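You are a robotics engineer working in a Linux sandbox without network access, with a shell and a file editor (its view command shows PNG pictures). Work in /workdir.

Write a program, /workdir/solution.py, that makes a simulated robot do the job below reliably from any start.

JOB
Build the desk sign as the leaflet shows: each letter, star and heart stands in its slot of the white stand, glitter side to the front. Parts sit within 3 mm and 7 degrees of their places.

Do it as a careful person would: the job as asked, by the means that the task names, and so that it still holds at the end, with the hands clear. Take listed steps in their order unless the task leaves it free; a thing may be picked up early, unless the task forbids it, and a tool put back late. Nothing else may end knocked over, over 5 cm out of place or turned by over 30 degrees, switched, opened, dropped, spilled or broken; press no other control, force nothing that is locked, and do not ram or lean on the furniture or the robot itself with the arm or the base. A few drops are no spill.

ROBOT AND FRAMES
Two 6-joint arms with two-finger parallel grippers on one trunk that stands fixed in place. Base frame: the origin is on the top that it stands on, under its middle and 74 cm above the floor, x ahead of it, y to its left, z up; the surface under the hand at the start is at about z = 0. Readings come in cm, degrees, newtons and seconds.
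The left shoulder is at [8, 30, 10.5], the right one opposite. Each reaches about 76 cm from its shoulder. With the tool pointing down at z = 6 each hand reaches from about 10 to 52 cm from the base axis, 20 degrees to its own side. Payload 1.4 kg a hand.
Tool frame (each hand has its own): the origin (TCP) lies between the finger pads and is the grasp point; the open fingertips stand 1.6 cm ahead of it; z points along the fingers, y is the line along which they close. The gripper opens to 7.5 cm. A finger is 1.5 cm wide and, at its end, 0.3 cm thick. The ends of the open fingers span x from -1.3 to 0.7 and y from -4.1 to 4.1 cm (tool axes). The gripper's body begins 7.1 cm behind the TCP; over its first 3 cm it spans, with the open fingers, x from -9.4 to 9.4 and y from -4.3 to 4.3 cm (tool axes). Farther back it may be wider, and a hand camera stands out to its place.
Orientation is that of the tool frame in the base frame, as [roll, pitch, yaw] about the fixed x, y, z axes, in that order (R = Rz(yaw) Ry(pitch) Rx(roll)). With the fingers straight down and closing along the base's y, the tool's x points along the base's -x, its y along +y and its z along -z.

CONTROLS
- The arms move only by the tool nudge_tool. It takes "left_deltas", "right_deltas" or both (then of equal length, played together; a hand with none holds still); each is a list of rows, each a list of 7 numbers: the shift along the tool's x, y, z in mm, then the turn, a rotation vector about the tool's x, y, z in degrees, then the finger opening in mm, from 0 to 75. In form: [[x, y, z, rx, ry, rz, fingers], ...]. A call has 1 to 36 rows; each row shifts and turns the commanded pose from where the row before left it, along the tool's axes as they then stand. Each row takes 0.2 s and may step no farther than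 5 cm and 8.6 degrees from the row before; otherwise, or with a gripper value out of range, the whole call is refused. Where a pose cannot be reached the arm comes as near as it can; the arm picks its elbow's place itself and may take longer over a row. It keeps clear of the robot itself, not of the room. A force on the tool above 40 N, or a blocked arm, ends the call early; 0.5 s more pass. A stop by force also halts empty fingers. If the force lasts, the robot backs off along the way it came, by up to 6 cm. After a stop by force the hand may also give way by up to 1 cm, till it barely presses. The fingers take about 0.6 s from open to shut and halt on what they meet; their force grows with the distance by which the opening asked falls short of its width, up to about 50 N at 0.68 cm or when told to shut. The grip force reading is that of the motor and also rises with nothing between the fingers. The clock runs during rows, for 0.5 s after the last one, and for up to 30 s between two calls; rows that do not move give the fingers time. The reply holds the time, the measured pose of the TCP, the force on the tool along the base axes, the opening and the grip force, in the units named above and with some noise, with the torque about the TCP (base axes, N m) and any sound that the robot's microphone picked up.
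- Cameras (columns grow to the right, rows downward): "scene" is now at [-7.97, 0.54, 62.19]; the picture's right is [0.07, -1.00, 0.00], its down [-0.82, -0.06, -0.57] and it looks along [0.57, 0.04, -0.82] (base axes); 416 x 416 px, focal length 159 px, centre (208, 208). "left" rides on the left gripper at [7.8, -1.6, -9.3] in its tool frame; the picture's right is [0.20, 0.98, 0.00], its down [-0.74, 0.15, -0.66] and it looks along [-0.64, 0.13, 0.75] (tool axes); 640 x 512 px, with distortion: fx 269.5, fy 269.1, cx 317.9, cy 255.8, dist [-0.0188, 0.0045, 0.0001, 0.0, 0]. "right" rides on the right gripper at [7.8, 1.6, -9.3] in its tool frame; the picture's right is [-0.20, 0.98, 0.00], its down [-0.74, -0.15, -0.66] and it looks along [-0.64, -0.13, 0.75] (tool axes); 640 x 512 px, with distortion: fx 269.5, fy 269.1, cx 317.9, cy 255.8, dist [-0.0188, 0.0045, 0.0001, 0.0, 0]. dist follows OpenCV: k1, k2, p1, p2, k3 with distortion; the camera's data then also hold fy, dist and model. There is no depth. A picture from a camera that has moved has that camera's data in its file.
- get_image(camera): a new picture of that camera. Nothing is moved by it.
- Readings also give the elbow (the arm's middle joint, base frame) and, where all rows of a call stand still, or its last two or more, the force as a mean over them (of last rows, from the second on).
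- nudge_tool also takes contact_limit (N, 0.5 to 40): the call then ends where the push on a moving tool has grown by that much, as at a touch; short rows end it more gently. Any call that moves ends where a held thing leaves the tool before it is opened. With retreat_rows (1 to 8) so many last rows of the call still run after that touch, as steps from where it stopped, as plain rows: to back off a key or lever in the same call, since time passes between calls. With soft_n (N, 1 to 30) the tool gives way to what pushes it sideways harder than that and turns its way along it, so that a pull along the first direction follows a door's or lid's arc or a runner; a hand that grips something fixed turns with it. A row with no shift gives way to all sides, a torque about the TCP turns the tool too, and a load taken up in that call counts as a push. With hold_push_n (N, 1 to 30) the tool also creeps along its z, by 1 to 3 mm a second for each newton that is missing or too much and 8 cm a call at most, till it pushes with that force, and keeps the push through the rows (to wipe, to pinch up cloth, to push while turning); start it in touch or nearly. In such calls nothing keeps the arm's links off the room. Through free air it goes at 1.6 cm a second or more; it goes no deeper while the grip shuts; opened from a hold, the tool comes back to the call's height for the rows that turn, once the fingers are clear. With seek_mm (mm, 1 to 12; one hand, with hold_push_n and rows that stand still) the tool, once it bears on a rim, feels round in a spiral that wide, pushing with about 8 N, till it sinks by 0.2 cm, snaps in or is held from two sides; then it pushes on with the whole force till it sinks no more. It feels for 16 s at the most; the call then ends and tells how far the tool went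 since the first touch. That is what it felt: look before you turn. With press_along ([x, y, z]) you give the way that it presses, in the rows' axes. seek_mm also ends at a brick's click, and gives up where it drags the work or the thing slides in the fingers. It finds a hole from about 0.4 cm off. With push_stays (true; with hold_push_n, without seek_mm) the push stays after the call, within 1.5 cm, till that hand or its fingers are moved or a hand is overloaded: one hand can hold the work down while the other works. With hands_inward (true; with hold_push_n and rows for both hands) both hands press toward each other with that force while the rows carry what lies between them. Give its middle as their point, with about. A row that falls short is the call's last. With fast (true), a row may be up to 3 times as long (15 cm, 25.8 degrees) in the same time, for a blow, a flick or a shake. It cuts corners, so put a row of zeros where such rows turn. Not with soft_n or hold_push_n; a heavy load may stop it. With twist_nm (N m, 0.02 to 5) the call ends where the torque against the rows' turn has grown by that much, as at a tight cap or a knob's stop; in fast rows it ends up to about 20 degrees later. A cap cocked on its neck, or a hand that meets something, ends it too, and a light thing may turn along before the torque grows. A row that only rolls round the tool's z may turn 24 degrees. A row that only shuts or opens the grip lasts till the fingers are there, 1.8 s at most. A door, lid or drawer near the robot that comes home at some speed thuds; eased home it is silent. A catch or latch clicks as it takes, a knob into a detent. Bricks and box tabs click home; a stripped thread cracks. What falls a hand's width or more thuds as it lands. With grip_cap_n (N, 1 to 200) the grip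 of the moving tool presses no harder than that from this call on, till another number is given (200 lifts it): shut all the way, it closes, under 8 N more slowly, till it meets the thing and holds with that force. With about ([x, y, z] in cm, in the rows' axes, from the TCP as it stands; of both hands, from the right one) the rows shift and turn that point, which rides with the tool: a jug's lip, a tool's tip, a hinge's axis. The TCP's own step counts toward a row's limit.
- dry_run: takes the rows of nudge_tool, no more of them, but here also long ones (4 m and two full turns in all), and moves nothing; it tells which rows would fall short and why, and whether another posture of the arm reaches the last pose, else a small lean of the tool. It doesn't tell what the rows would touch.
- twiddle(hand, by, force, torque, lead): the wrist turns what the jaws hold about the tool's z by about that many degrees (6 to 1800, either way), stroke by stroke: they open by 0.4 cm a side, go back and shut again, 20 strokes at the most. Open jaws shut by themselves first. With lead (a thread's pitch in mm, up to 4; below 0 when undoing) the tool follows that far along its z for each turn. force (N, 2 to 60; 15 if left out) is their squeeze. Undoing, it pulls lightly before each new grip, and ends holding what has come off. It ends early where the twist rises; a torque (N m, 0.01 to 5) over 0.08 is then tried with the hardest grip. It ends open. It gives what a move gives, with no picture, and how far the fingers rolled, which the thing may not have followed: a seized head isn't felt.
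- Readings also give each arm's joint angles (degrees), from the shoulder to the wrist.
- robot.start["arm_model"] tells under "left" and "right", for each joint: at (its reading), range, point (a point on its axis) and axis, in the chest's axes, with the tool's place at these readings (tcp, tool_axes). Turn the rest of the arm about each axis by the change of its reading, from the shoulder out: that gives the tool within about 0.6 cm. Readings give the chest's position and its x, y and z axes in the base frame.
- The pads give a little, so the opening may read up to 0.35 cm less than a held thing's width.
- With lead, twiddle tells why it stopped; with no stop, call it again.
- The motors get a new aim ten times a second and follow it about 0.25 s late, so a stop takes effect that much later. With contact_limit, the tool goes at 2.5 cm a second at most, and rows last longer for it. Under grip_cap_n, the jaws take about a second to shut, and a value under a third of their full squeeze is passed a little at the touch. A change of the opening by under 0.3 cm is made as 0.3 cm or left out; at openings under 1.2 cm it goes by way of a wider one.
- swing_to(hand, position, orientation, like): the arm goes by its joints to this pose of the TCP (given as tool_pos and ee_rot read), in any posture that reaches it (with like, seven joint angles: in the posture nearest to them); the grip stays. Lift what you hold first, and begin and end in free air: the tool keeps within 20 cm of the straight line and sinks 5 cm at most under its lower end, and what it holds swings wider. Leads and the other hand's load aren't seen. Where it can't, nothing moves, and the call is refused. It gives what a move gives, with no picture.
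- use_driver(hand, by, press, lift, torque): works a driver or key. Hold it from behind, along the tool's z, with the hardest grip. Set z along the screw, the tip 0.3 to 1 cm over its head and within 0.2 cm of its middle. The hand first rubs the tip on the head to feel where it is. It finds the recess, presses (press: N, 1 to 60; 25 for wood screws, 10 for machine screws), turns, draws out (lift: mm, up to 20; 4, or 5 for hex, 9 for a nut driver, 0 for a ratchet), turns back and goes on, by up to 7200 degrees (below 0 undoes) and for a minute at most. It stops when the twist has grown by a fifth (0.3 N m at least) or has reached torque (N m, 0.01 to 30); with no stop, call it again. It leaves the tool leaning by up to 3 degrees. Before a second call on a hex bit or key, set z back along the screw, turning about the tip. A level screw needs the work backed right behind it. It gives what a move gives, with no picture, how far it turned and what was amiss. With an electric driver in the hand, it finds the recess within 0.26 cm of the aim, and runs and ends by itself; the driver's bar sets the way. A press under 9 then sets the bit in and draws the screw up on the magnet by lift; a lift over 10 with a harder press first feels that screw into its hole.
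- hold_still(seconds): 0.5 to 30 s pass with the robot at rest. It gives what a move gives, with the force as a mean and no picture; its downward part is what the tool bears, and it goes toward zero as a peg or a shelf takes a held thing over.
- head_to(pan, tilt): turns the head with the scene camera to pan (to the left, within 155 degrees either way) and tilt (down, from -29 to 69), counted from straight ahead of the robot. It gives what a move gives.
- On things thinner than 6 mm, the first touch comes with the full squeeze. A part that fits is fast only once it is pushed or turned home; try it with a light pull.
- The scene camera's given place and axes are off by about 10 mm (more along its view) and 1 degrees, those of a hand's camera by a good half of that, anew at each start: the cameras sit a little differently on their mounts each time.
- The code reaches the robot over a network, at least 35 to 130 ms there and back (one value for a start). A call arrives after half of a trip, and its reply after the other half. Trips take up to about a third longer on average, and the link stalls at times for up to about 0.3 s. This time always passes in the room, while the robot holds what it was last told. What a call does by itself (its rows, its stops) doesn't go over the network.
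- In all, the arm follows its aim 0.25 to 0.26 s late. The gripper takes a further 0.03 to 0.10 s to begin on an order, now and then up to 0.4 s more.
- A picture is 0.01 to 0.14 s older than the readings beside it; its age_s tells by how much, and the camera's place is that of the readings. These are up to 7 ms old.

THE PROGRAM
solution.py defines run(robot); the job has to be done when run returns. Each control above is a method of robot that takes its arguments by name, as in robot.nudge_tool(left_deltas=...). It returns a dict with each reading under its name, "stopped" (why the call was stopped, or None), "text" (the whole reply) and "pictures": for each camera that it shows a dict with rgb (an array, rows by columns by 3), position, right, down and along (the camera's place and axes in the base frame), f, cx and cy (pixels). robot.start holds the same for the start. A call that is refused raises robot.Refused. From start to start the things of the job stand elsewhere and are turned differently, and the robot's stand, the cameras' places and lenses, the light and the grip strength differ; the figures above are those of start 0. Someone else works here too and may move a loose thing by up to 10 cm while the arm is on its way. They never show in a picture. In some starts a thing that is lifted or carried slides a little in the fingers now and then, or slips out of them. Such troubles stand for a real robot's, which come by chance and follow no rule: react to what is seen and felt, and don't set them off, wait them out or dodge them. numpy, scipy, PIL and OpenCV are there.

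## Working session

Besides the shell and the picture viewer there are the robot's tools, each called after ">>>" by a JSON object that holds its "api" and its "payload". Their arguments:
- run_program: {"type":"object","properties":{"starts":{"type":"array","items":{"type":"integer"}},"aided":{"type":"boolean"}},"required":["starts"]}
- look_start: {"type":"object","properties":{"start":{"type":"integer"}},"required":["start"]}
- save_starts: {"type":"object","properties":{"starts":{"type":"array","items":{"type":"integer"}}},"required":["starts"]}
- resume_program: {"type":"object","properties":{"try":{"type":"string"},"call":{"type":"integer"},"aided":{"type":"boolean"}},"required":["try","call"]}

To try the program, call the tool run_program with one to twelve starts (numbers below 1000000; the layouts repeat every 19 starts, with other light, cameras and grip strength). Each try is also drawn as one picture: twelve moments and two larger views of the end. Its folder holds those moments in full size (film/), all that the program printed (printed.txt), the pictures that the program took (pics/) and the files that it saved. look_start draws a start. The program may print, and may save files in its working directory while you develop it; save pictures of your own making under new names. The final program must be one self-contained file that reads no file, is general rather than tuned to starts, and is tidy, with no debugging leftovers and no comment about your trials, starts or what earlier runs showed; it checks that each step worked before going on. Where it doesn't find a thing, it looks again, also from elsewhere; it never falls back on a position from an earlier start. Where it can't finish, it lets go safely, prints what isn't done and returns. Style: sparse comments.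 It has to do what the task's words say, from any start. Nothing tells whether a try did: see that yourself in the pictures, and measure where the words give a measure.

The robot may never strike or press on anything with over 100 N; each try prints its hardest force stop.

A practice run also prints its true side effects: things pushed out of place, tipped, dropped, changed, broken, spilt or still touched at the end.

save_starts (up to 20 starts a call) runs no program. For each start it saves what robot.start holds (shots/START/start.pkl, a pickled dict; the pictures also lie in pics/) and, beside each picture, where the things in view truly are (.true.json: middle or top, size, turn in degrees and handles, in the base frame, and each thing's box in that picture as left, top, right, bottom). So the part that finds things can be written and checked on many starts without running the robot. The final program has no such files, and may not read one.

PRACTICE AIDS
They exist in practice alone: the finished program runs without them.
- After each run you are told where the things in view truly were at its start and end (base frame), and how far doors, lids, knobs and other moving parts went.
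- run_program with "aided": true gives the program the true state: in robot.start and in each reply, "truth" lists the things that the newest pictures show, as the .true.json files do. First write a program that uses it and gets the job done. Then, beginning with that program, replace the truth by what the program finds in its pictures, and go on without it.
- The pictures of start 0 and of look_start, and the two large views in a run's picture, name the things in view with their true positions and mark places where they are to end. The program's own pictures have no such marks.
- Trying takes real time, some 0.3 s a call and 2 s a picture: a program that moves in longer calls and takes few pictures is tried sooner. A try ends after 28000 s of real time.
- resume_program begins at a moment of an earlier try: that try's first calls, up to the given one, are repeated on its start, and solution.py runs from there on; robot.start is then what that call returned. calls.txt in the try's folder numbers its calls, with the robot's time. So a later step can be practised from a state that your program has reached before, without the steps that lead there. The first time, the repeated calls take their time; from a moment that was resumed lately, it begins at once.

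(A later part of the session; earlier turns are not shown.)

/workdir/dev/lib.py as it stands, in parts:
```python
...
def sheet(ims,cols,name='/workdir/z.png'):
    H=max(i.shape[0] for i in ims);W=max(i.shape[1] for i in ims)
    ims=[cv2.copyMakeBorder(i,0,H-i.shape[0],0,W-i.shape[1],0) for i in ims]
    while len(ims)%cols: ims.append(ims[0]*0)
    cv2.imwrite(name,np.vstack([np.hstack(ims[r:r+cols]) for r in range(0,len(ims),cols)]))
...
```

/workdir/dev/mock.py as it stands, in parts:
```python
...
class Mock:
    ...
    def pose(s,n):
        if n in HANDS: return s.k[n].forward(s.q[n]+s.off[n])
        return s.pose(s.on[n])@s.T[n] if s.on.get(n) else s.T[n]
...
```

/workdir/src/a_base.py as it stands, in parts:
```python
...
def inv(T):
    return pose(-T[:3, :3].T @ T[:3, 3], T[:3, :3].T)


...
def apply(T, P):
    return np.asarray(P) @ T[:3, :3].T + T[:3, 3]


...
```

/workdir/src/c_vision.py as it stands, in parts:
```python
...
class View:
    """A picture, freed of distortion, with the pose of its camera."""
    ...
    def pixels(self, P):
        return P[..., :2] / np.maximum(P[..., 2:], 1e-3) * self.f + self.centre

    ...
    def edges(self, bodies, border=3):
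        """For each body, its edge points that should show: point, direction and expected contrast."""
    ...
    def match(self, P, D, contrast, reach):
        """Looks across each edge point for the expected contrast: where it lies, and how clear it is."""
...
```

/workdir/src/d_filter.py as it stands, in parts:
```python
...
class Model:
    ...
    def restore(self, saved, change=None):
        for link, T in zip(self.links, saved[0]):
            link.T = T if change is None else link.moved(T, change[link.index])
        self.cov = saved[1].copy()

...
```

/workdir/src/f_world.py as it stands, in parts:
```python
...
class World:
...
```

>>> {"api": "run_program", "payload": {"starts": [8], "aided": true}}

```text
start 8: the program ran to its end; ended at 168 s after 85 calls; force stops 0; side effects: sign t is still touched; picture: runs/011_start8/film.png
truly, at the start (base frame, cm): sign stand middle [27.0, -0.8, 3.9], turned -90.0 degrees; standing star middle [24.0, -26.7, 4.1], turned -90.0 degrees; standing v letter middle [33.0, -30.3, 4.0], turned -90.0 degrees; standing o letter middle [24.0, -33.9, 4.2], turned -90.0 degrees; standing t letter middle [24.0, 25.1, 4.0], turned 90.0 degrees; standing e letter middle [33.0, 35.5, 4.0], turned -90.0 degrees; standing star middle [33.0, 28.7, 4.1], turned -90.0 degrees; standing u letter middle [33.0, 21.9, 4.1], turned 90.0 degrees; standing s letter middle [33.0, -23.5, 4.1], turned 90.0 degrees; standing a letter middle [24.0, 32.3, 4.1], turned -90.0 degrees; standing heart middle [33.0, -37.1, 3.9], turned -90.0 degrees; letter holder middle [28.5, 28.7, 1.7], turned -90.0 degrees; letter holder middle [28.5, -30.3, 1.7], turned -90.0 degrees; work board middle [34.0, -0.8, 0.4],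 turned -90.0 degrees; sign leaflet middle [62.9, -2.1, 13.3], turned -90.0 degrees
truly, at the end (base frame, cm): sign stand middle [27.0, -0.8, 3.9], turned -90.0 degrees; standing star middle [24.0, -26.7, 4.1], turned -90.0 degrees; standing v letter middle [29.4, 7.0, 8.5], turned -90.0 degrees; standing o letter middle [24.0, -33.9, 4.2], turned -90.0 degrees; standing t letter middle [23.7, 25.2, 6.0], turned 91.0 degrees; standing e letter middle [33.0, 35.5, 4.0], turned -90.0 degrees; standing star middle [33.0, 28.7, 4.1], turned -90.0 degrees; standing u letter middle [33.0, 22.0, 4.1], turned 90.0 degrees; standing s letter middle [33.0, -23.5, 4.1], turned 90.0 degrees; standing a letter middle [24.0, 32.3, 4.1], turned -90.0 degrees; standing heart middle [33.0, -37.1, 4.0], turned -90.0 degrees; letter holder middle [28.5, 28.7, 1.7], turned -90.0 degrees; work board middle [34.0, -0.8, 0.4], turned -90.0 degrees; letter holder middle [28.5, -30.3, 1.7], turned -90.0 degrees
ight sta:67/0.97 hol:39/0.92 boa:24/0.96 V:20/0.58 | grip d [-0.22  0.06 -0.17  0.22] sd [1.03 0.57 1.68]
[63]     foot [ 0.12  0.34 18.49  0.16 -0.24 -0.14] cmd-read [ 1.05  0.48 -2.92] F [0.5, 0.8, 0.7]
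[64]   v024 right sta:71/0.96 hol:38/0.91 boa:24/0.96 V:18/0.59 | grip d [ 0.25 -0.06  0.1  -0.3 ] sd [0.96 0.57 1.61]
[65]     foot [-0.14  0.37 15.86 -0.16 -0.18  0.28] cmd-read [ 0.75  0.24 -0.51] F [1.6, 1.9, 1.1]
[66]   v025 right sta:68/0.92 hol:36/0.91 boa:23/1.00 V:20/0.59 | grip d [ 0.23 -0.04  0.09 -0.31] sd [0.92 0.56 1.58]
[67]     foot [ 0.97  0.07 11.42 -0.21 -0.6   0.07] cmd-read [1.14 1.13 3.96] F [2.0, 2.8, 0.6]
[68]     foot [-0.    0.06 12.28 -0.21 -0.38 -0.01] cmd-read [1.09 0.33 3.92] F [3.4, 4.6, 2.4]
[69]   v026 right sta:66/0.95 hol:26/0.89 boa:23/1.00 V:21/0.53 | grip d [-0.09  0.03  0.07  0.44] sd [0.88 0.46 1.4 ]
[69]   settle False [ 0.31  1.72 -4.72]
[70]     foot [ 0.45  0.52  7.43 -0.18  0.09  0.  ] cmd-read [0.41 0.87 2.44] F [2.1, 2.9, 1.7]
[71]     foot [ 0.02  0.75  0.05  0.01  0.31 -0.05] cmd-read [0.47 0.62 1.53] F [2.7, 3.0, 1.8]
[72]     foot [0.04 0.94 0.04 0.03 0.28 0.25] cmd-read [0.27 0.62 1.53] F [1.4, 2.6, 1.6]
[74]   v027 right sta:65/0.96 hol:69/0.88 boa:24/0.98 !U:19/0.39
[74]   seated [ 0.09  0.16 -0.27  0.55  0.16  0.22]
[74] PICK T left 0 15 from 14 t=168
[77]   v028 left hol:65/0.90 boa:12/1.00 !A:67/0.39
[79]   v029 left hol:64/0.87 boa:11/1.00 !U:91/0.39 !A:66/0.34
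[79]   settle True [0.04 0.8  0.36]
[81]   v030 left hol:61/0.75 boa:9/0.89 !U:94/0.36 !A:50/0.38
[83]   v031 left hol:50/0.82 boa:8/1.00 T:15/0.73 | grip d [0.46 0.07 0.11 0.26] sd [0.42 0.29 0.52]
[85]   v032 left hol:62/0.92 boa:10/1.00 !T:14/0.14 | grip d [-0.01 -0.    0.02  0.  ] sd [0.53 0.35 0.66]
Traceback (most recent call last):
  File "solution.py", line 1542, in run
    try: _run(_Robot(robot))
         ~~~~^^^^^^^^^^^^^^^
  File "solution.py", line 1479, in run
    Job(robot).build()
    ~~~~~~~~~~~~~~~~^^
  File "solution.py", line 1473, in build
    self.bring(self.world.parts[name])
    ~~~~~~~~~~^^^^^^^^^^^^^^^^^^^^^^^^
  File "solution.py", line 1466, in bring
    self.pick(part, *grip)
    ~~~~~~~~~^^^^^^^^^^^^^
  File "solution.py", line 1492, in g
    r = f(self, *a, **k)
  File "solution.py", line 1406, in pick
    self.check_grip(hand)
    ~~~~~~~~~~~~~~~^^^^^^
  File "solution.py", line 1420, in check_grip
    raise Trouble(f"the {hand.part.name} has slipped")
<run_path>.Trouble: the T has slipped

[85] real time 190
```

```bash
cd /workdir && cat runs/011_start8/printed.txt | head -90; ls runs/011_start8 runs/011_start8/pics | head -80
```

```text
[3]   v000 scene boa:68/0.96
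[3]   v000 scene sta:210/1.00 boa:68/0.96
[3]   v000 scene sta:136/0.87 boa:68/0.96
[3]   v000 scene sta:211/1.00 hol:28/0.77 boa:63/0.95
[3]   v000 scene sta:211/1.00 hol:31/0.83 boa:64/0.95
[3]   v000 scene sta:212/1.00 hol:29/0.79 hol:29/0.82 boa:58/0.96
[3]   v000 scene sta:212/1.00 hol:30/0.78 hol:36/0.77 boa:58/0.96
[5]   v001 left sta:55/0.95 hol:53/0.99 boa:24/1.00
[7]   v002 left sta:28/0.91 hol:53/0.95 boa:22/1.00
[10]   v003 right sta:41/0.95 hol:48/0.99 boa:24/1.00
[12]   v004 right sta:34/0.90 hol:53/0.97 boa:22/1.00
[12] identified [('red star', 18, 0), ('V', 16, 0), ('O', 19, 0), ('T', 14, 1), ('E', 10, 0), ('blue star', 11, 0), ('U', 12, 1), ('S', 15, 1), ('A', 13, 0), ('heart', 17, 0)]
[12] PICK V right 1 20 from 16 t=23
[14]   v005 right sta:43/0.97 hol:23/0.96 hol:50/0.82 boa:27/1.00 !hea:61/0.37
[16]   v006 right sta:43/0.71 hol:30/0.92 hol:53/0.84 boa:25/0.96 !hea:66/0.33
[18]   v007 right sta:45/0.62 hol:32/0.95 hol:54/0.78 boa:25/1.00 !hea:64/0.36
[18]   settle True [0.9  0.64 0.33]
[20]   v008 right sta:43/1.00 hol:24/0.92 hol:29/0.67 boa:17/0.94 !E:35/0.34 !hea:82/0.35
[22]   v009 right sta:29/1.00 hol:23/0.85 boa:21/1.00 V:13/0.46 !hea:80/0.35 | grip d [ 0.06 -0.34 -0.02  0.04] sd [0.56 0.25 0.55]
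[24]   v010 right sta:33/0.97 hol:36/0.84 boa:25/1.00 V:22/0.57 !hea:76/0.33 | grip d [ 0.06  0.18 -0.01 -0.16] sd [0.58 0.28 0.65]
[24] PLACE V 1 0
[26]   v011 right sta:72/0.96 hol:44/0.95 boa:24/1.00 V:18/0.54 | grip d [ 0.17  0.08 -0.   -0.02] sd [0.65 0.34 0.76]
[27]     foot [-0.08 -1.03 12.81 -0.39 -0.53  0.11] cmd-read [1.51 0.11 3.87] F [1.2, 3.0, 1.3]
[28]     foot [-0.32  0.49 16.86  0.11  0.02  0.2 ] cmd-read [1.12 0.01 4.12] F [2.9, 3.3, 1.5]
[29]     foot [-0.09 -0.35 16.66  0.11  0.18 -0.16] cmd-read [1.71 0.17 4.46] F [2.0, 2.8, 2.1]
[30]   v012 right sta:68/0.97 hol:43/0.97 boa:23/1.00 V:17/0.44 | grip d [-0.07  0.03 -0.01  0.13] sd [0.68 0.35 0.82]
[31]     foot [-0.28  0.99 19.8   0.33  0.52 -0.09] cmd-read [0.94 0.36 1.69] F [1.7, 2.3, 1.1]
[32]     foot [-0.1  -0.19 21.5   0.26  0.37 -0.05] cmd-read [ 1.78  0.33 -0.75] F [1.3, 1.9, 0.6]
[34]     foot [-0.3   0.58 20.51  0.19  0.5   0.09] cmd-read [ 0.94  0.19 -1.66] F [0.3, 1.9, 1.4]
[35]   v013 right sta:70/0.94 hol:32/0.91 boa:24/1.00 V:21/0.60 | grip d [ 0.32 -0.01 -0.02 -0.09] sd [0.7  0.39 0.9 ]
[36]     foot [-0.5  -0.01 18.97  0.24  0.42  0.05] cmd-read [ 1.6   0.12 -0.66] F [0.8, 0.9, 1.7]
[37]   v014 right sta:71/0.96 hol:35/0.86 boa:23/1.00 V:17/0.74 | grip d [ 0.17  0.01 -0.06 -0.03] sd [0.72 0.41 0.96]
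[37]   settle False [0.47 1.61 2.05]
[38]     foot [-0.18  1.    9.57  0.31  0.46 -0.09] cmd-read [ 0.82  0.43 -4.59] F [1.4, 2.7, 2.4]
[39]     foot [-0.02  1.06 19.52  0.33  0.48 -0.08] cmd-read [0.63 0.63 1.93] F [-1.2, -1.7, -2.4]
[40]   v015 right sta:67/0.97 hol:42/0.98 boa:23/1.00 V:11/0.75 | grip d [ 0.2   0.   -0.13 -0.06] sd [1.1  0.57 1.62]
[41]     foot [ 0.18 -0.24 21.17  0.22  0.22  0.23] cmd-read [ 1.12  0.58 -4.2 ] F [0.5, 1.5, 0.2]
[42]     foot [-0.77 -0.15 14.52  0.11 -0.01 -0.24] cmd-read [ 1.42 -0.09 -1.67] F [0.3, 1.3, 1.0]
[43]     foot [-0.79  0.53 15.01 -0.05  0.07  0.15] cmd-read [ 0.8  -0.49 -0.91] F [1.1, 1.4, 1.5]
[44]     foot [-0.34 -0.49 15.42 -0.15 -0.2  -0.02] cmd-read [ 1.54 -0.44 -0.7 ] F [1.0, 1.8, 1.6]
[45]   v016 right sta:66/0.97 hol:37/0.96 boa:23/1.00 V:18/0.58 | grip d [-0.46  0.05  0.04  0.91] sd [1.03 0.47 1.45]
[46]     foot [ 0.11 -0.56 17.03 -0.16  0.11  0.33] cmd-read [ 1.87  0.17 -1.86] F [0.2, 1.3, 1.4]
[47]   v017 right sta:69/0.96 hol:41/0.92 boa:23/1.00 V:19/0.63 | grip d [-0.14  0.06 -0.18  0.27] sd [1.01 0.48 1.45]
[48]     foot [-0.45  0.54 18.95 -0.02  0.4   0.02] cmd-read [ 0.99 -0.21 -3.64] F [-1.3, 0.4, 0.0]
[49]   v018 right sta:68/0.96 hol:33/0.97 boa:23/1.00 V:13/0.64 | grip d [-0.19 -0.01  0.15  0.49] sd [0.94 0.43 1.33]
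[50]     foot [ 0.47 -0.32 15.71 -0.12 -0.17 -0.1 ] cmd-read [ 1.76  0.3  -0.96] F [1.1, 2.0, 2.0]
[51]   v019 right sta:66/0.96 hol:35/1.00 boa:23/1.00 V:19/0.52 | grip d [-0.13  0.04 -0.13  0.28] sd [0.96 0.45 1.34]
[52]     foot [ 0.31 -0.14 17.63 -0.07 -0.   -0.1 ] cmd-read [ 1.57  0.31 -2.59] F [0.3, 1.6, 1.4]
[53]   v020 right sta:69/0.96 hol:36/0.88 boa:23/0.96 V:20/0.58 | grip d [-0.18  0.05 -0.13  0.19] sd [0.93 0.47 1.34]
[53]   settle False [0.03 1.72 0.69]
[54]     foot [-0.89  1.35  9.74  0.17  0.41 -0.15] cmd-read [ 0.25 -0.36 -6.2 ] F [3.3, 2.7, 5.4]
[54]     !! None [ 0.22  0.05 -1.51  1.31  0.5   0.37] 4.4, 70.5, 76.9, -35.4] right_elbow: [16.01, -16.41, 32.31] right joints allow a turn about the tool's z of: [160.0, -80.0] chest position: [0.0, -0.0, 10.5] chest axes: [[1.0, 0.0, 0.0], [0.0, 1.0, 0.0], [0.0, 0.0, 1.0]] head pan, tilt: [-1.6, 62.8]
[55]     foot [-0.12  0.89 20.57  0.09  0.41 -0.12] cmd-read [ 0.43  0.33 -0.88] F [-2.2, -3.2, -2.2]
[56]   v021 right sta:69/0.96 hol:31/0.99 boa:21/1.00 V:12/0.66 | grip d [-0.25 -0.02 -0.01  0.31] sd [1.18 0.62 1.8 ]
[57]     foot [ 0.32 -0.09 17.69  0.33  0.31 -0.09] cmd-read [ 1.12  0.81 -0.18] F [1.1, 1.6, 1.1]
[58]   v022 right sta:73/0.92 hol:38/0.96 boa:24/0.96 V:18/0.66 | grip d [ 0.5  -0.06  0.11 -0.58] sd [1.04 0.59 1.69]
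[59]     foot [-0.41  0.79 19.62 -0.08  0.31  0.16] cmd-read [ 0.42  0.59 -2.75] F [1.4, 0.8, 1.0]
[60]     foot [-0.3  -0.72 16.18 -0.27 -0.08  0.21] cmd-read [ 1.42  0.3  -0.76] F [0.9, 2.0, 0.5]
[61]     foot [-0.06 -0.52 17.54  0.01 -0.15  0.02] cmd-read [ 1.55  0.41 -1.76] F [0.7, 1.7, 2.2]
[62]   v023 right sta:67/0.97 hol:39/0.92 boa:24/0.96 V:20/0.58 | grip d [-0.22  0.06 -0.17  0.22] sd [1.03 0.57 1.68]
[63]     foot [ 0.12  0.34 18.49  0.16 -0.24 -0.14] cmd-read [ 1.05  0.48 -2.92] F [0.5, 0.8, 0.7]
[64]   v024 right sta:71/0.96 hol:38/0.91 boa:24/0.96 V:18/0.59 | grip d [ 0.25 -0.06  0.1  -0.3 ] sd [0.96 0.57 1.61]
[65]     foot [-0.14  0.37 15.86 -0.16 -0.18  0.28] cmd-read [ 0.75  0.24 -0.51] F [1.6, 1.9, 1.1]
[66]   v025 right sta:68/0.92 hol:36/0.91 boa:23/1.00 V:20/0.59 | grip d [ 0.23 -0.04  0.09 -0.31] sd [0.92 0.56 1.58]
[67]     foot [ 0.97  0.07 11.42 -0.21 -0.6   0.07] cmd-read [1.14 1.13 3.96] F [2.0, 2.8, 0.6]
[68]     foot [-0.    0.06 12.28 -0.21 -0.38 -0.01] cmd-read [1.09 0.33 3.92] F [3.4, 4.6, 2.4]
[69]   v026 right sta:66/0.95 hol:26/0.89 boa:23/1.00 V:21/0.53 | grip d [-0.09  0.03  0.07  0.44] sd [0.88 0.46 1.4 ]
[69]   settle False [ 0.31  1.72 -4.72]
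[70]     foot [ 0.45  0.52  7.43 -0.18  0.09  0.  ] cmd-read [0.41 0.87 2.44] F [2.1, 2.9, 1.7]
[71]     foot [ 0.02  0.75  0.05  0.01  0.31 -0.05] cmd-read [0.47 0.62 1.53] F [2.7, 3.0, 1.8]
[72]     foot [0.04 0.94 0.04 0.03 0.28 0.25] cmd-read [0.27 0.62 1.53] F [1.4, 2.6, 1.6]
[74]   v027 right sta:65/0.96 hol:69/0.88 boa:24/0.98 !U:19/0.39
[74]   seated [ 0.09  0.16 -0.27  0.55  0.16  0.22]
[74] PICK T left 0 15 from 14 t=168
[77]   v028 left hol:65/0.90 boa:12/1.00 !A:67/0.39
[79]   v029 left hol:64/0.87 boa:11/1.00 !U:91/0.39 !A:66/0.34
[79]   settle True [0.04 0.8  0.36]
[81]   v030 left hol:61/0.75 boa:9/0.89 !U:94/0.36 !A:50/0.38
[83]   v031 left hol:50/0.82 boa:8/1.00 T:15/0.73 | grip d [0.46 0.07 0.11 0.26] sd [0.42 0.29 0.52]
[85]   v032 left hol:62/0.92 boa:10/1.00 !T:14/0.14 | grip d [-0.01 -0.    0.02  0.  ] sd [0.53 0.35 0.66]
Traceback (most recent call last):
  File "solution.py", line 1542, in run
    try: _run(_Robot(robot))
         ~~~~^^^^^^^^^^^^^^^
  File "solution.py", line 1479, in run
    Job(robot).build()
    ~~~~~~~~~~~~~~~~^^
  File "solution.py", line 1473, in build
    self.bring(self.world.parts[name])
    ~~~~~~~~~~^^^^^^^^^^^^^^^^^^^^^^^^
runs/011_start8:
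calls.txt
film
film.png
pics
printed.txt
solution.py
start.pkl
v000.pkl
v001.pkl
v002.pkl
v003.pkl
v004.pkl
v005.pkl
v006.pkl
v007.pkl
v008.pkl
v009.pkl
v010.pkl
v011.pkl
v012.pkl
v013.pkl
v014.pkl
v015.pkl
v016.pkl
v017.pkl
v018.pkl
v019.pkl
v020.pkl
v021.pkl
v022.pkl
v023.pkl
v024.pkl
v025.pkl
v026.pkl
v027.pkl
v028.pkl
v029.pkl
v030.pkl
v031.pkl
v032.pkl

runs/011_start8/pics:
000_left.json
000_left.png
000_right.json
000_right.png
000_scene.json
000_scene.png
004_scene.json
004_scene.png
007_left.json
007_left.png
009_left.json
009_left.png
013_right.json
013_right.png
016_right.json
016_right.png
018_right.json
018_right.png
021_right.json
021_right.png
024_right.json
024_right.png
026_right.json
026_right.png
029_right.json
029_right.png
031_right.json
031_right.png
034_right.json
034_right.png
039_right.json
039_right.png
046_right.json
046_right.png
049_right.json
049_right.png
053_right.json
```

View /workdir/runs/011_start8/film.png

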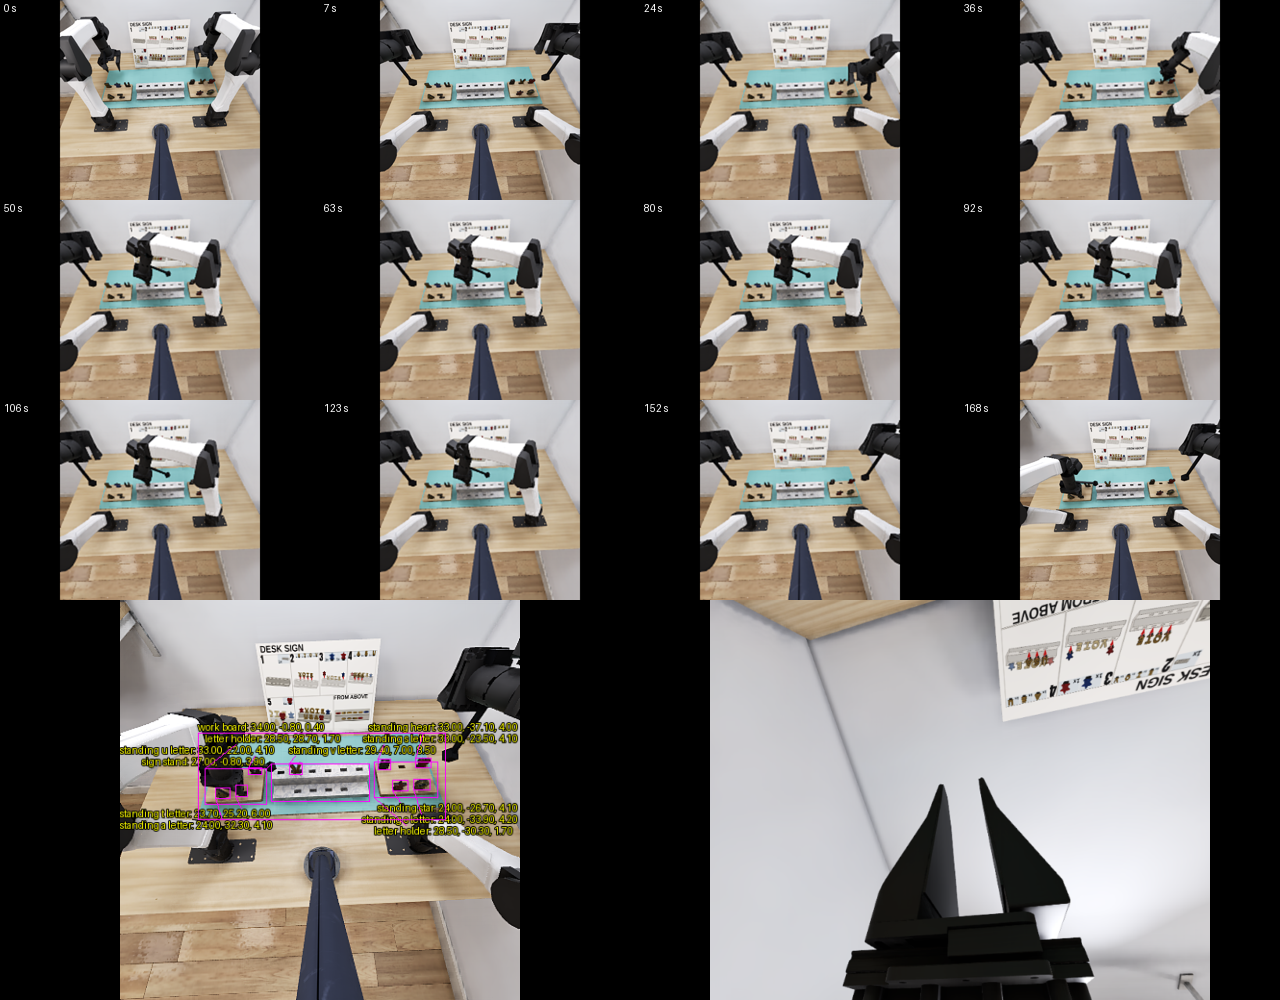

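```bash
cd /workdir && cat dev/lib.py; cat dev/mock.py; cat runs/011_start8/calls.txt | cut -c1-160 | sed -n 1,60p
```

```text
import pickle,sys,glob,time,os
import numpy as np
np.set_printoptions(linewidth=200,suppress=True,precision=2)
for _f in sorted(glob.glob('/workdir/src/[a-y]_*.py')): exec(compile(open(_f).read(),_f,'exec'))
def rpose(r,h): return pose(r[h+'_tool_pos'],Rotation.from_euler('xyz',r[h+'_ee_rot'],degrees=True).as_matrix())
def overlay(view,bodies,sc=1.5,gamma=.7,crop=None,flip=True,col=(0,255,0)):
    im=(255*(view.rgb/255)**gamma).astype(np.uint8);x0=y0=0
    if crop: x0,y0,x1,y1=crop;im=im[y0:y1,x0:x1]
    im=cv2.resize(im,None,fx=sc,fy=sc,interpolation=cv2.INTER_CUBIC)
    for (s,T),(P,D,c) in zip(bodies,view.edges(bodies)):
        for u in view.pixels(apply(T,P)): cv2.circle(im,tuple(np.round(((u-(x0,y0)+.5)*sc-.5)*16).astype(int)),12,col,-1,cv2.LINE_AA,4)
    return (im[::-1,::-1,::-1] if flip else im[...,::-1]).copy()
def sheet(ims,cols,name='/workdir/z.png'):
    H=max(i.shape[0] for i in ims);W=max(i.shape[1] for i in ims)
    ims=[cv2.copyMakeBorder(i,0,H-i.shape[0],0,W-i.shape[1],0) for i in ims]
    while len(ims)%cols: ims.append(ims[0]*0)
    cv2.imwrite(name,np.vstack([np.hstack(ims[r:r+cols]) for r in range(0,len(ims),cols)]))
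def adj(T):
    R=T[:3,:3];p=T[:3,3];S=np.array([[0,-p[2],p[1]],[p[2],0,-p[0]],[-p[1],p[0],0]])
    return np.block([[R,S@R],[np.zeros((3,3)),R]])
def rigid_fit(view,edges,T,reaches=(6,4,3,2,2),prior=None):
    P,D,c=edges
    for reach in reaches:
        u,n,w=view.match(apply(T,P),D@T[:3,:3].T,c,reach)
        for it in range(4):
            Q=apply(T,P);r=np.sum((u-view.pixels(Q))*n,1)
            g=np.c_[n,-np.sum(n*Q[:,:2],1)/Q[:,2]]*view.f/Q[:,2:]@T[:3,:3]
            J=np.c_[g,np.cross(P,g)];W=w/(1+(r/(reach/5))**2)**2
            H=J.T@(J*W[:,None])+(np.eye(6)*1e-3 if prior is None else prior);T=T@step(np.linalg.solve(H,J.T@(W*r)))
    return T,H,r,w
import sys,os,json,copy
from lib import *
class Mock:
    class Refused(Exception): pass
    def __init__(s,st,seed=0):
        s.start=pickle.load(open(f'/workdir/shots/{st}/start.pkl','rb'));tr=json.load(open(f'/workdir/shots/{st}/pics/000_scene.true.json'))['things']
        s.rng=np.random.default_rng(seed);P=lambda o:planar(*o['centre'][:2],.8,o['yaw']*DEG);s.calls=0;s.events=[];s.worst=9
        bd=[P(o) for o in tr if o['name']=='work board'][0]
        s.T={'board':bd,'stand':[P(o) for o in tr if o['name']=='sign stand'][0],'h0':bd@pose((-29.5,-5.5,0)),'h1':bd@pose((29.5,-5.5,0))}
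        s.solid={'board':make_board(),'stand':make_stand(),'h0':make_holder(),'h1':make_holder(),**{n:make_part(n) for n in SIGN}}
        s.spots=[('stand',pose((x,y,z-1.2))) for x,y,z in STAND_SLOTS]+[(h,pose((x,y,z-1.2))) for h in('h0','h1') for x,y,z in HOLDER_SLOTS]
        s.on={}
        for n,(h,T) in zip(['E','blue star','U','A','T','S','V','heart','red star','O'],s.spots[10:]): s.on[n]=h;s.T[n]=T@ABOUT_FACE if n in'TUS' else T
        s.k={h:Kinematics(s.start,h) for h in HANDS};s.cmd={h:read_pose(s.start,h) for h in HANDS};s.q={h:s.k[h].solve(s.cmd[h])[0] for h in HANDS}
        s.M={h:inv(s.cmd[h])@View(s.start['pictures'][h]).read for h in HANDS};s.w={h:7.5 for h in HANDS}
        s.off={h:s.rng.normal(size=6)*Joints.STEADY*.7 for h in HANDS};s.g={h:Gripper(h) for h in HANDS}
        for c in('left','right','scene'): s.start['pictures'][c]=s.get_image(c)['pictures'][c]
    def pose(s,n):
        if n in HANDS: return s.k[n].forward(s.q[n]+s.off[n])
        return s.pose(s.on[n])@s.T[n] if s.on.get(n) else s.T[n]
    def attach(s,n,to,T=None):
        T=s.pose(n) if T is None else T;s.on[n]=to;s.T[n]=inv(s.pose(to))@T if to else T
    def get_image(s,camera):
        p=dict(s.start['pictures'][camera]);p.pop('dist',None);h,w=p['rgb'].shape[:2]
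        if camera in HANDS:
            R=s.k[camera].forward(s.q[camera])@s.M[camera];C=s.pose(camera)@s.M[camera];p.update(position=R[:3,3],right=R[:3,0],down=R[:3,1],along=R[:3,2],fy=p['f'],dist=[0,0,0,0,0])
        else: C=View(p).read
        v=View(dict(p,rgb=np.zeros((h*2,w*2,3)),f=p['f']*2,fy=p['f']*2,cx=p['cx']*2,cy=p['cy']*2))
        im=COLOURS[v.draw([(b,inv(C)@s.pose(n)) for n,b in s.solid.items()])[0]]
        for a in HANDS: block(v,[apply(inv(C)@s.pose(a),P) for P in s.g[a].pieces(s.w[a])],0)
        im[v.blocked>0]=35;p['rgb']=np.clip(cv2.resize(im,(w,h),interpolation=cv2.INTER_AREA)+s.rng.normal(size=(h,w,3))*2,0,255).astype(np.uint8)
        return {'pictures':{camera:p},'stopped':None,'text':''}
    def held(s,h): return next((n for n in SIGN if s.on[n]==h),None)
    def nudge_tool(s,left_deltas=None,right_deltas=None,**k):
        s.calls+=1;stopped=None
        for h,rows in zip(HANDS,(left_deltas,right_deltas)):
            if rows is None: continue
            if not 1<=len(rows)<=36 or any(np.linalg.norm(r[:3])>50 or np.linalg.norm(r[3:6])>8.6 or not 0<=r[6]<=75 for r in rows): raise s.Refused('rows')
            for r in rows:
                s.cmd[h]=s.cmd[h]@step(np.array(r[:6])*Hand.ROW);q,sp=s.k[h].solve(s.cmd[h]);assert sp>-1*DEG,(sp,q/DEG)
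                f=Hand.FRICTION*(1+.25*s.rng.normal(size=6));s.q[h]=np.clip(s.q[h],q-f,q+f);n=s.held(h);w=r[6]/10
                if n and w>1.3: s.drop(n);n=None
                if not n and w<1.2<=s.w[h]:
                    for m in SIGN:
                        T=inv(s.pose(h))@s.pose(m);c=apply(T,(0,0,3.5))
                        if abs(c[1])<1.2 and np.linalg.norm(c)<2.5 and abs(T[1,1])>.95:
                            if s.on[m] in HANDS: continue
                            s.attach(m,h);s.T[m][:3,:3]=turn(np.cross(T[:3,1],(0,np.sign(T[1,1]),0)))@T[:3,:3];s.T[m][1,3]=0;n=m;break
                s.w[h]=1.1 if n else w
            for e in list(s.events):
                r=e(s,h)
                if r: s.events.remove(e);stopped=r if isinstance(r,str) else None
        r={'stopped':stopped,'text':''}
        for h in HANDS:
            T=s.k[h].forward(s.q[h]);r.update({h+'_tool_pos':T[:3,3].round(2),h+'_ee_rot':Rotation.from_matrix(T[:3,:3]).as_euler('xyz',degrees=True).round(1),h+'_width':s.w[h],h+'_wrist_force':[0,0,0]})
        return r
    def drop(s,n):
        for h,T in s.spots:
            for F in(np.eye(4),ABOUT_FACE):
                e=step_of(inv(s.pose(h)@T@F)@s.pose(n))
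                if np.abs(e[:2]).max()<.3 and e[2]<1 and np.abs(e[3:]).max()<.15: s.on[n]=h;s.T[n]=T@F;print('   MOCK',n,'seated',e[:3]*10);return
        print('   MOCK',n,'released off slot');s.attach(n,None)
    def report(s):
        print('MOCK result',[n for i,n in enumerate(SIGN) if not(s.on[n]=='stand' and np.allclose(s.T[n],s.spots[i][1]))] or 'all done',s.calls)
if __name__=='__main__':
    os.makedirs('/tmp/mock',exist_ok=True);os.chdir('/tmp/mock');G={}
    exec(compile(open('/workdir/solution.py').read(),'/workdir/solution.py','exec'),G)
    m=Mock(int(sys.argv[1]));G['run'](m);m.report()
1 4.0 s nudge_tool
2 7.2 s nudge_tool
3 7.3 s get_image
4 12.9 s nudge_tool
5 13.0 s get_image
6 15.4 s nudge_tool
7 15.6 s get_image
8 18.7 s nudge_tool
9 21.3 s nudge_tool
10 21.4 s get_image
11 23.7 s nudge_tool
12 23.8 s get_image
13 28.6 s nudge_tool
14 28.8 s get_image
15 32.4 s nudge_tool
16 32.6 s get_image
17 35.7 s nudge_tool
18 35.8 s get_image
19 38.8 s nudge_tool
20 38.9 s get_image
21 41.1 s nudge_tool
22 41.2 s get_image
23 44.1 s nudge_tool
24 44.2 s get_image
25 50.5 s nudge_tool
26 50.5 s get_image
27 53.6 s nudge_tool
28 56.6 s nudge_tool
29 59.6 s nudge_tool
30 59.8 s get_image
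31 63.1 s nudge_tool
32 65.9 s nudge_tool
33 68.8 s nudge_tool
34 71.6 s nudge_tool
35 71.7 s get_image
36 74.8 s nudge_tool
37 74.9 s get_image
38 78.1 s nudge_tool
39 80.2 s nudge_tool
40 80.3 s get_image
41 83.3 s nudge_tool
42 86.2 s nudge_tool
43 89.2 s nudge_tool
44 92.2 s nudge_tool
45 92.4 s get_image
46 95.7 s nudge_tool
47 95.8 s get_image
48 99.0 s nudge_tool
49 99.3 s get_image
50 102.3 s nudge_tool
51 102.5 s get_image
52 105.7 s nudge_tool
53 105.9 s get_image
54 108.9 s nudge_tool
55 111.0 s nudge_tool
56 111.2 s get_image
57 114.3 s nudge_tool
58 114.4 s get_image
59 117.5 s nudge_tool
60 120.3 s nudge_tool
```

```bash
cd /workdir/dev && cat > rv.py <<'EOF'
from lib import *
class Replay:
    def __init__(s,run):
        s.dir=glob.glob(f'/workdir/runs/{int(run):03d}_*')[0] if str(run).isdigit() else run
        class R: pass
        s.robot=R();s.robot.start=pickle.load(open(s.dir+'/start.pkl','rb'));s.w=World(s.robot)
    def load(s,n,which='post'):
        d=pickle.load(open(s.dir+'/v%03d.pkl'%n,'rb'));st=d[which];w=s.w
        w.model.restore(st['model'])
        for l,p in zip(w.model.links,st['parents']): l.parent=None if p is None else w.model.links[p]
        for t,f in zip(w.things,st['found']): t.found=f
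        for sp,u in zip(w.spots,st['unseen']): sp.unseen=u;sp.part=None
        for nme,(k,f) in st['parts'].items():
            p=w.parts[nme];p.spot=None if k is None else w.spots[k];p.flipped=f
            if p.spot: p.spot.part=p
        for h,(read,width,op,part,cmd) in zip(w.hands,st['hands']):
            h.joints.read=read;h.width=width;h.opening=op;h.part=w.parts[part] if part else None;h.command=cmd
        v=View(d['pic']);v.eye=next((h for h in w.hands if h.name==d['eye']),None);v.camera=v.eye.camera if v.eye else w.head_camera;v.T=v.camera.pose();v.pic=d['pic']
        return v
    def show(s,v,centre=None,half=80,sc=4,gamma=.6,dots=True,label=''):
        w=s.w;E=w.edges(v);back=inv(v.T)
        im=(255*(v.rgb/255)**gamma).astype(np.uint8);x0=y0=0
        if centre is not None:
            c=v.pixels(apply(back,centre));x0,y0=np.clip(c-half,0,np.array(v.size)-2*half).astype(int);im=im[y0:y0+2*half,x0:x0+2*half]
        im=cv2.resize(im,None,fx=sc,fy=sc,interpolation=cv2.INTER_CUBIC)
        M=w.model.match(v,v.camera,E,2)
        for t,(P,D,c) in E.items() if dots else ():
            U=v.pixels(apply(back@t.pose(),P));u,n,clear=M[t];hit=(np.abs(np.sum((u-U)*n,1))<1.2)&(clear>.1)
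            for u,h in zip(U,hit): cv2.circle(im,tuple(np.round(((u-(x0,y0)+.5)*sc-.5)*16).astype(int)),18,(0,255,0) if h else (255,0,255),-1,cv2.LINE_AA,4)
        im=(im[::-1,::-1,::-1] if v.eye else im[...,::-1]).copy()
        cv2.putText(im,label,(4,14),0,.5,(0,255,255),1);return im
if __name__=='__main__':
    r=Replay(sys.argv[1]);name=sys.argv[2];ims=[]
    for n in map(int,sys.argv[3:]):
        v=r.load(n)
        if name=='-': ims.append(r.show(v,None,sc=1,label=str(n)))
        else: ims.append(r.show(v,apply(r.w.parts[name].pose(),(0,0,2)),half=70,sc=3,label=str(n)))
    sheet(ims,2 if name=='-' else 3)
EOF
python rv.py 11 V 7 8 9 10 13 19 25 26 27
```

```text
(no output)
```

View /workdir/z.png

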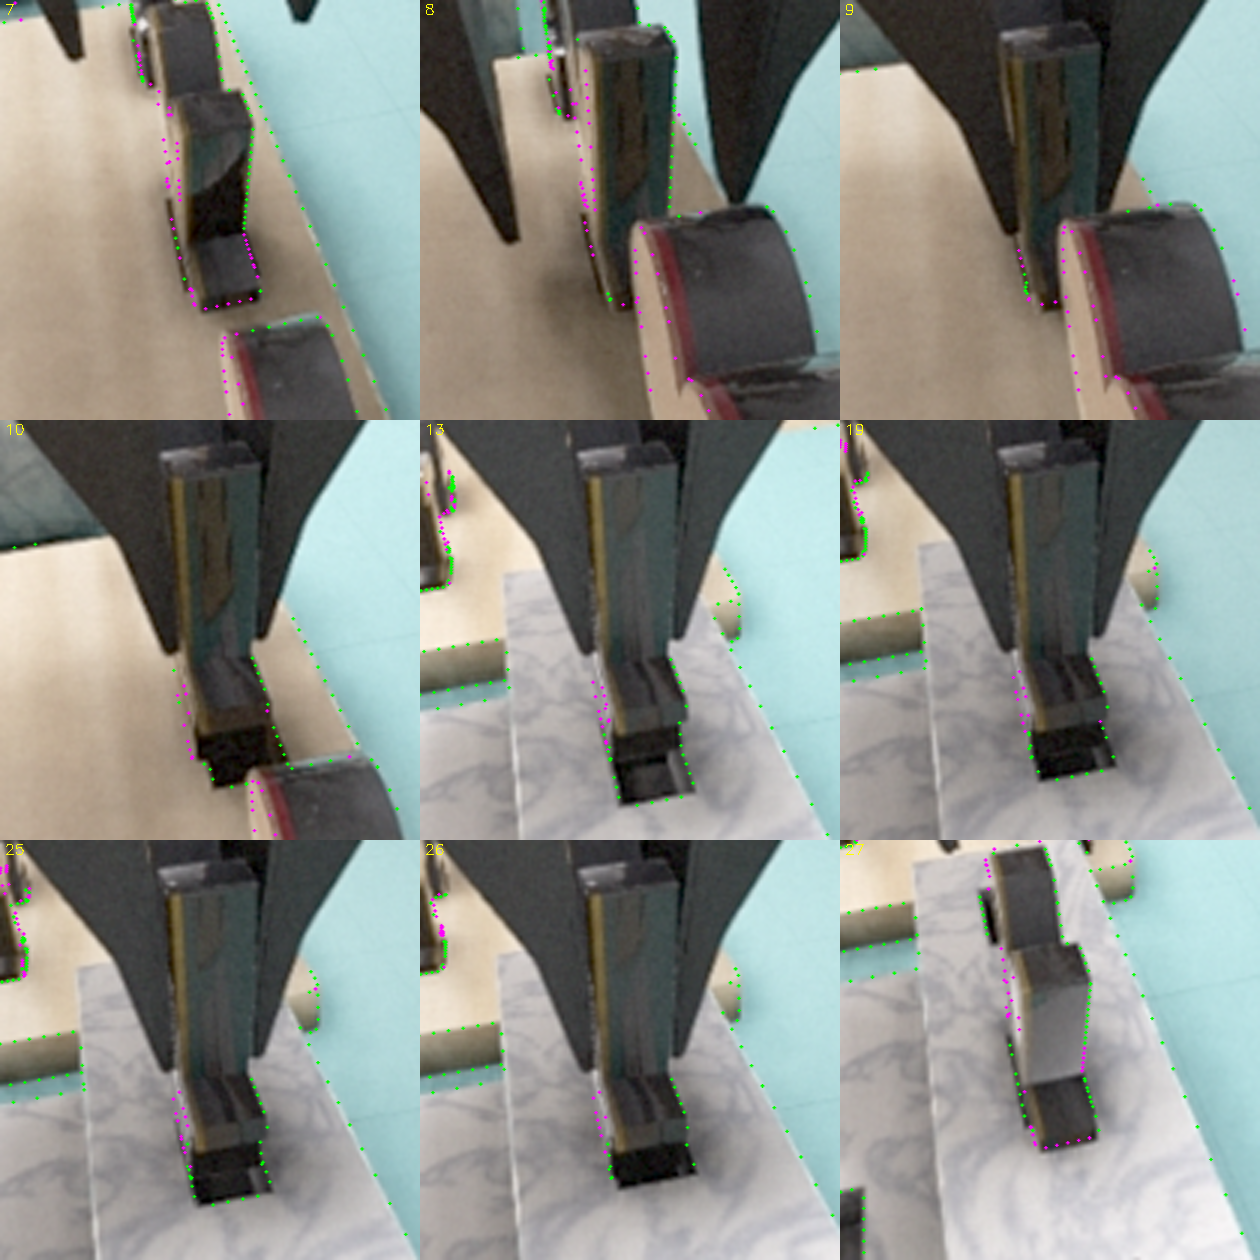

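```bash
cd /workdir/dev && python rv.py 11 T 28 29 30 31 32 2 && cp ../z.png ../z2.png && python rv.py 11 - 28 31 2 4
```

```text
(no output)
```

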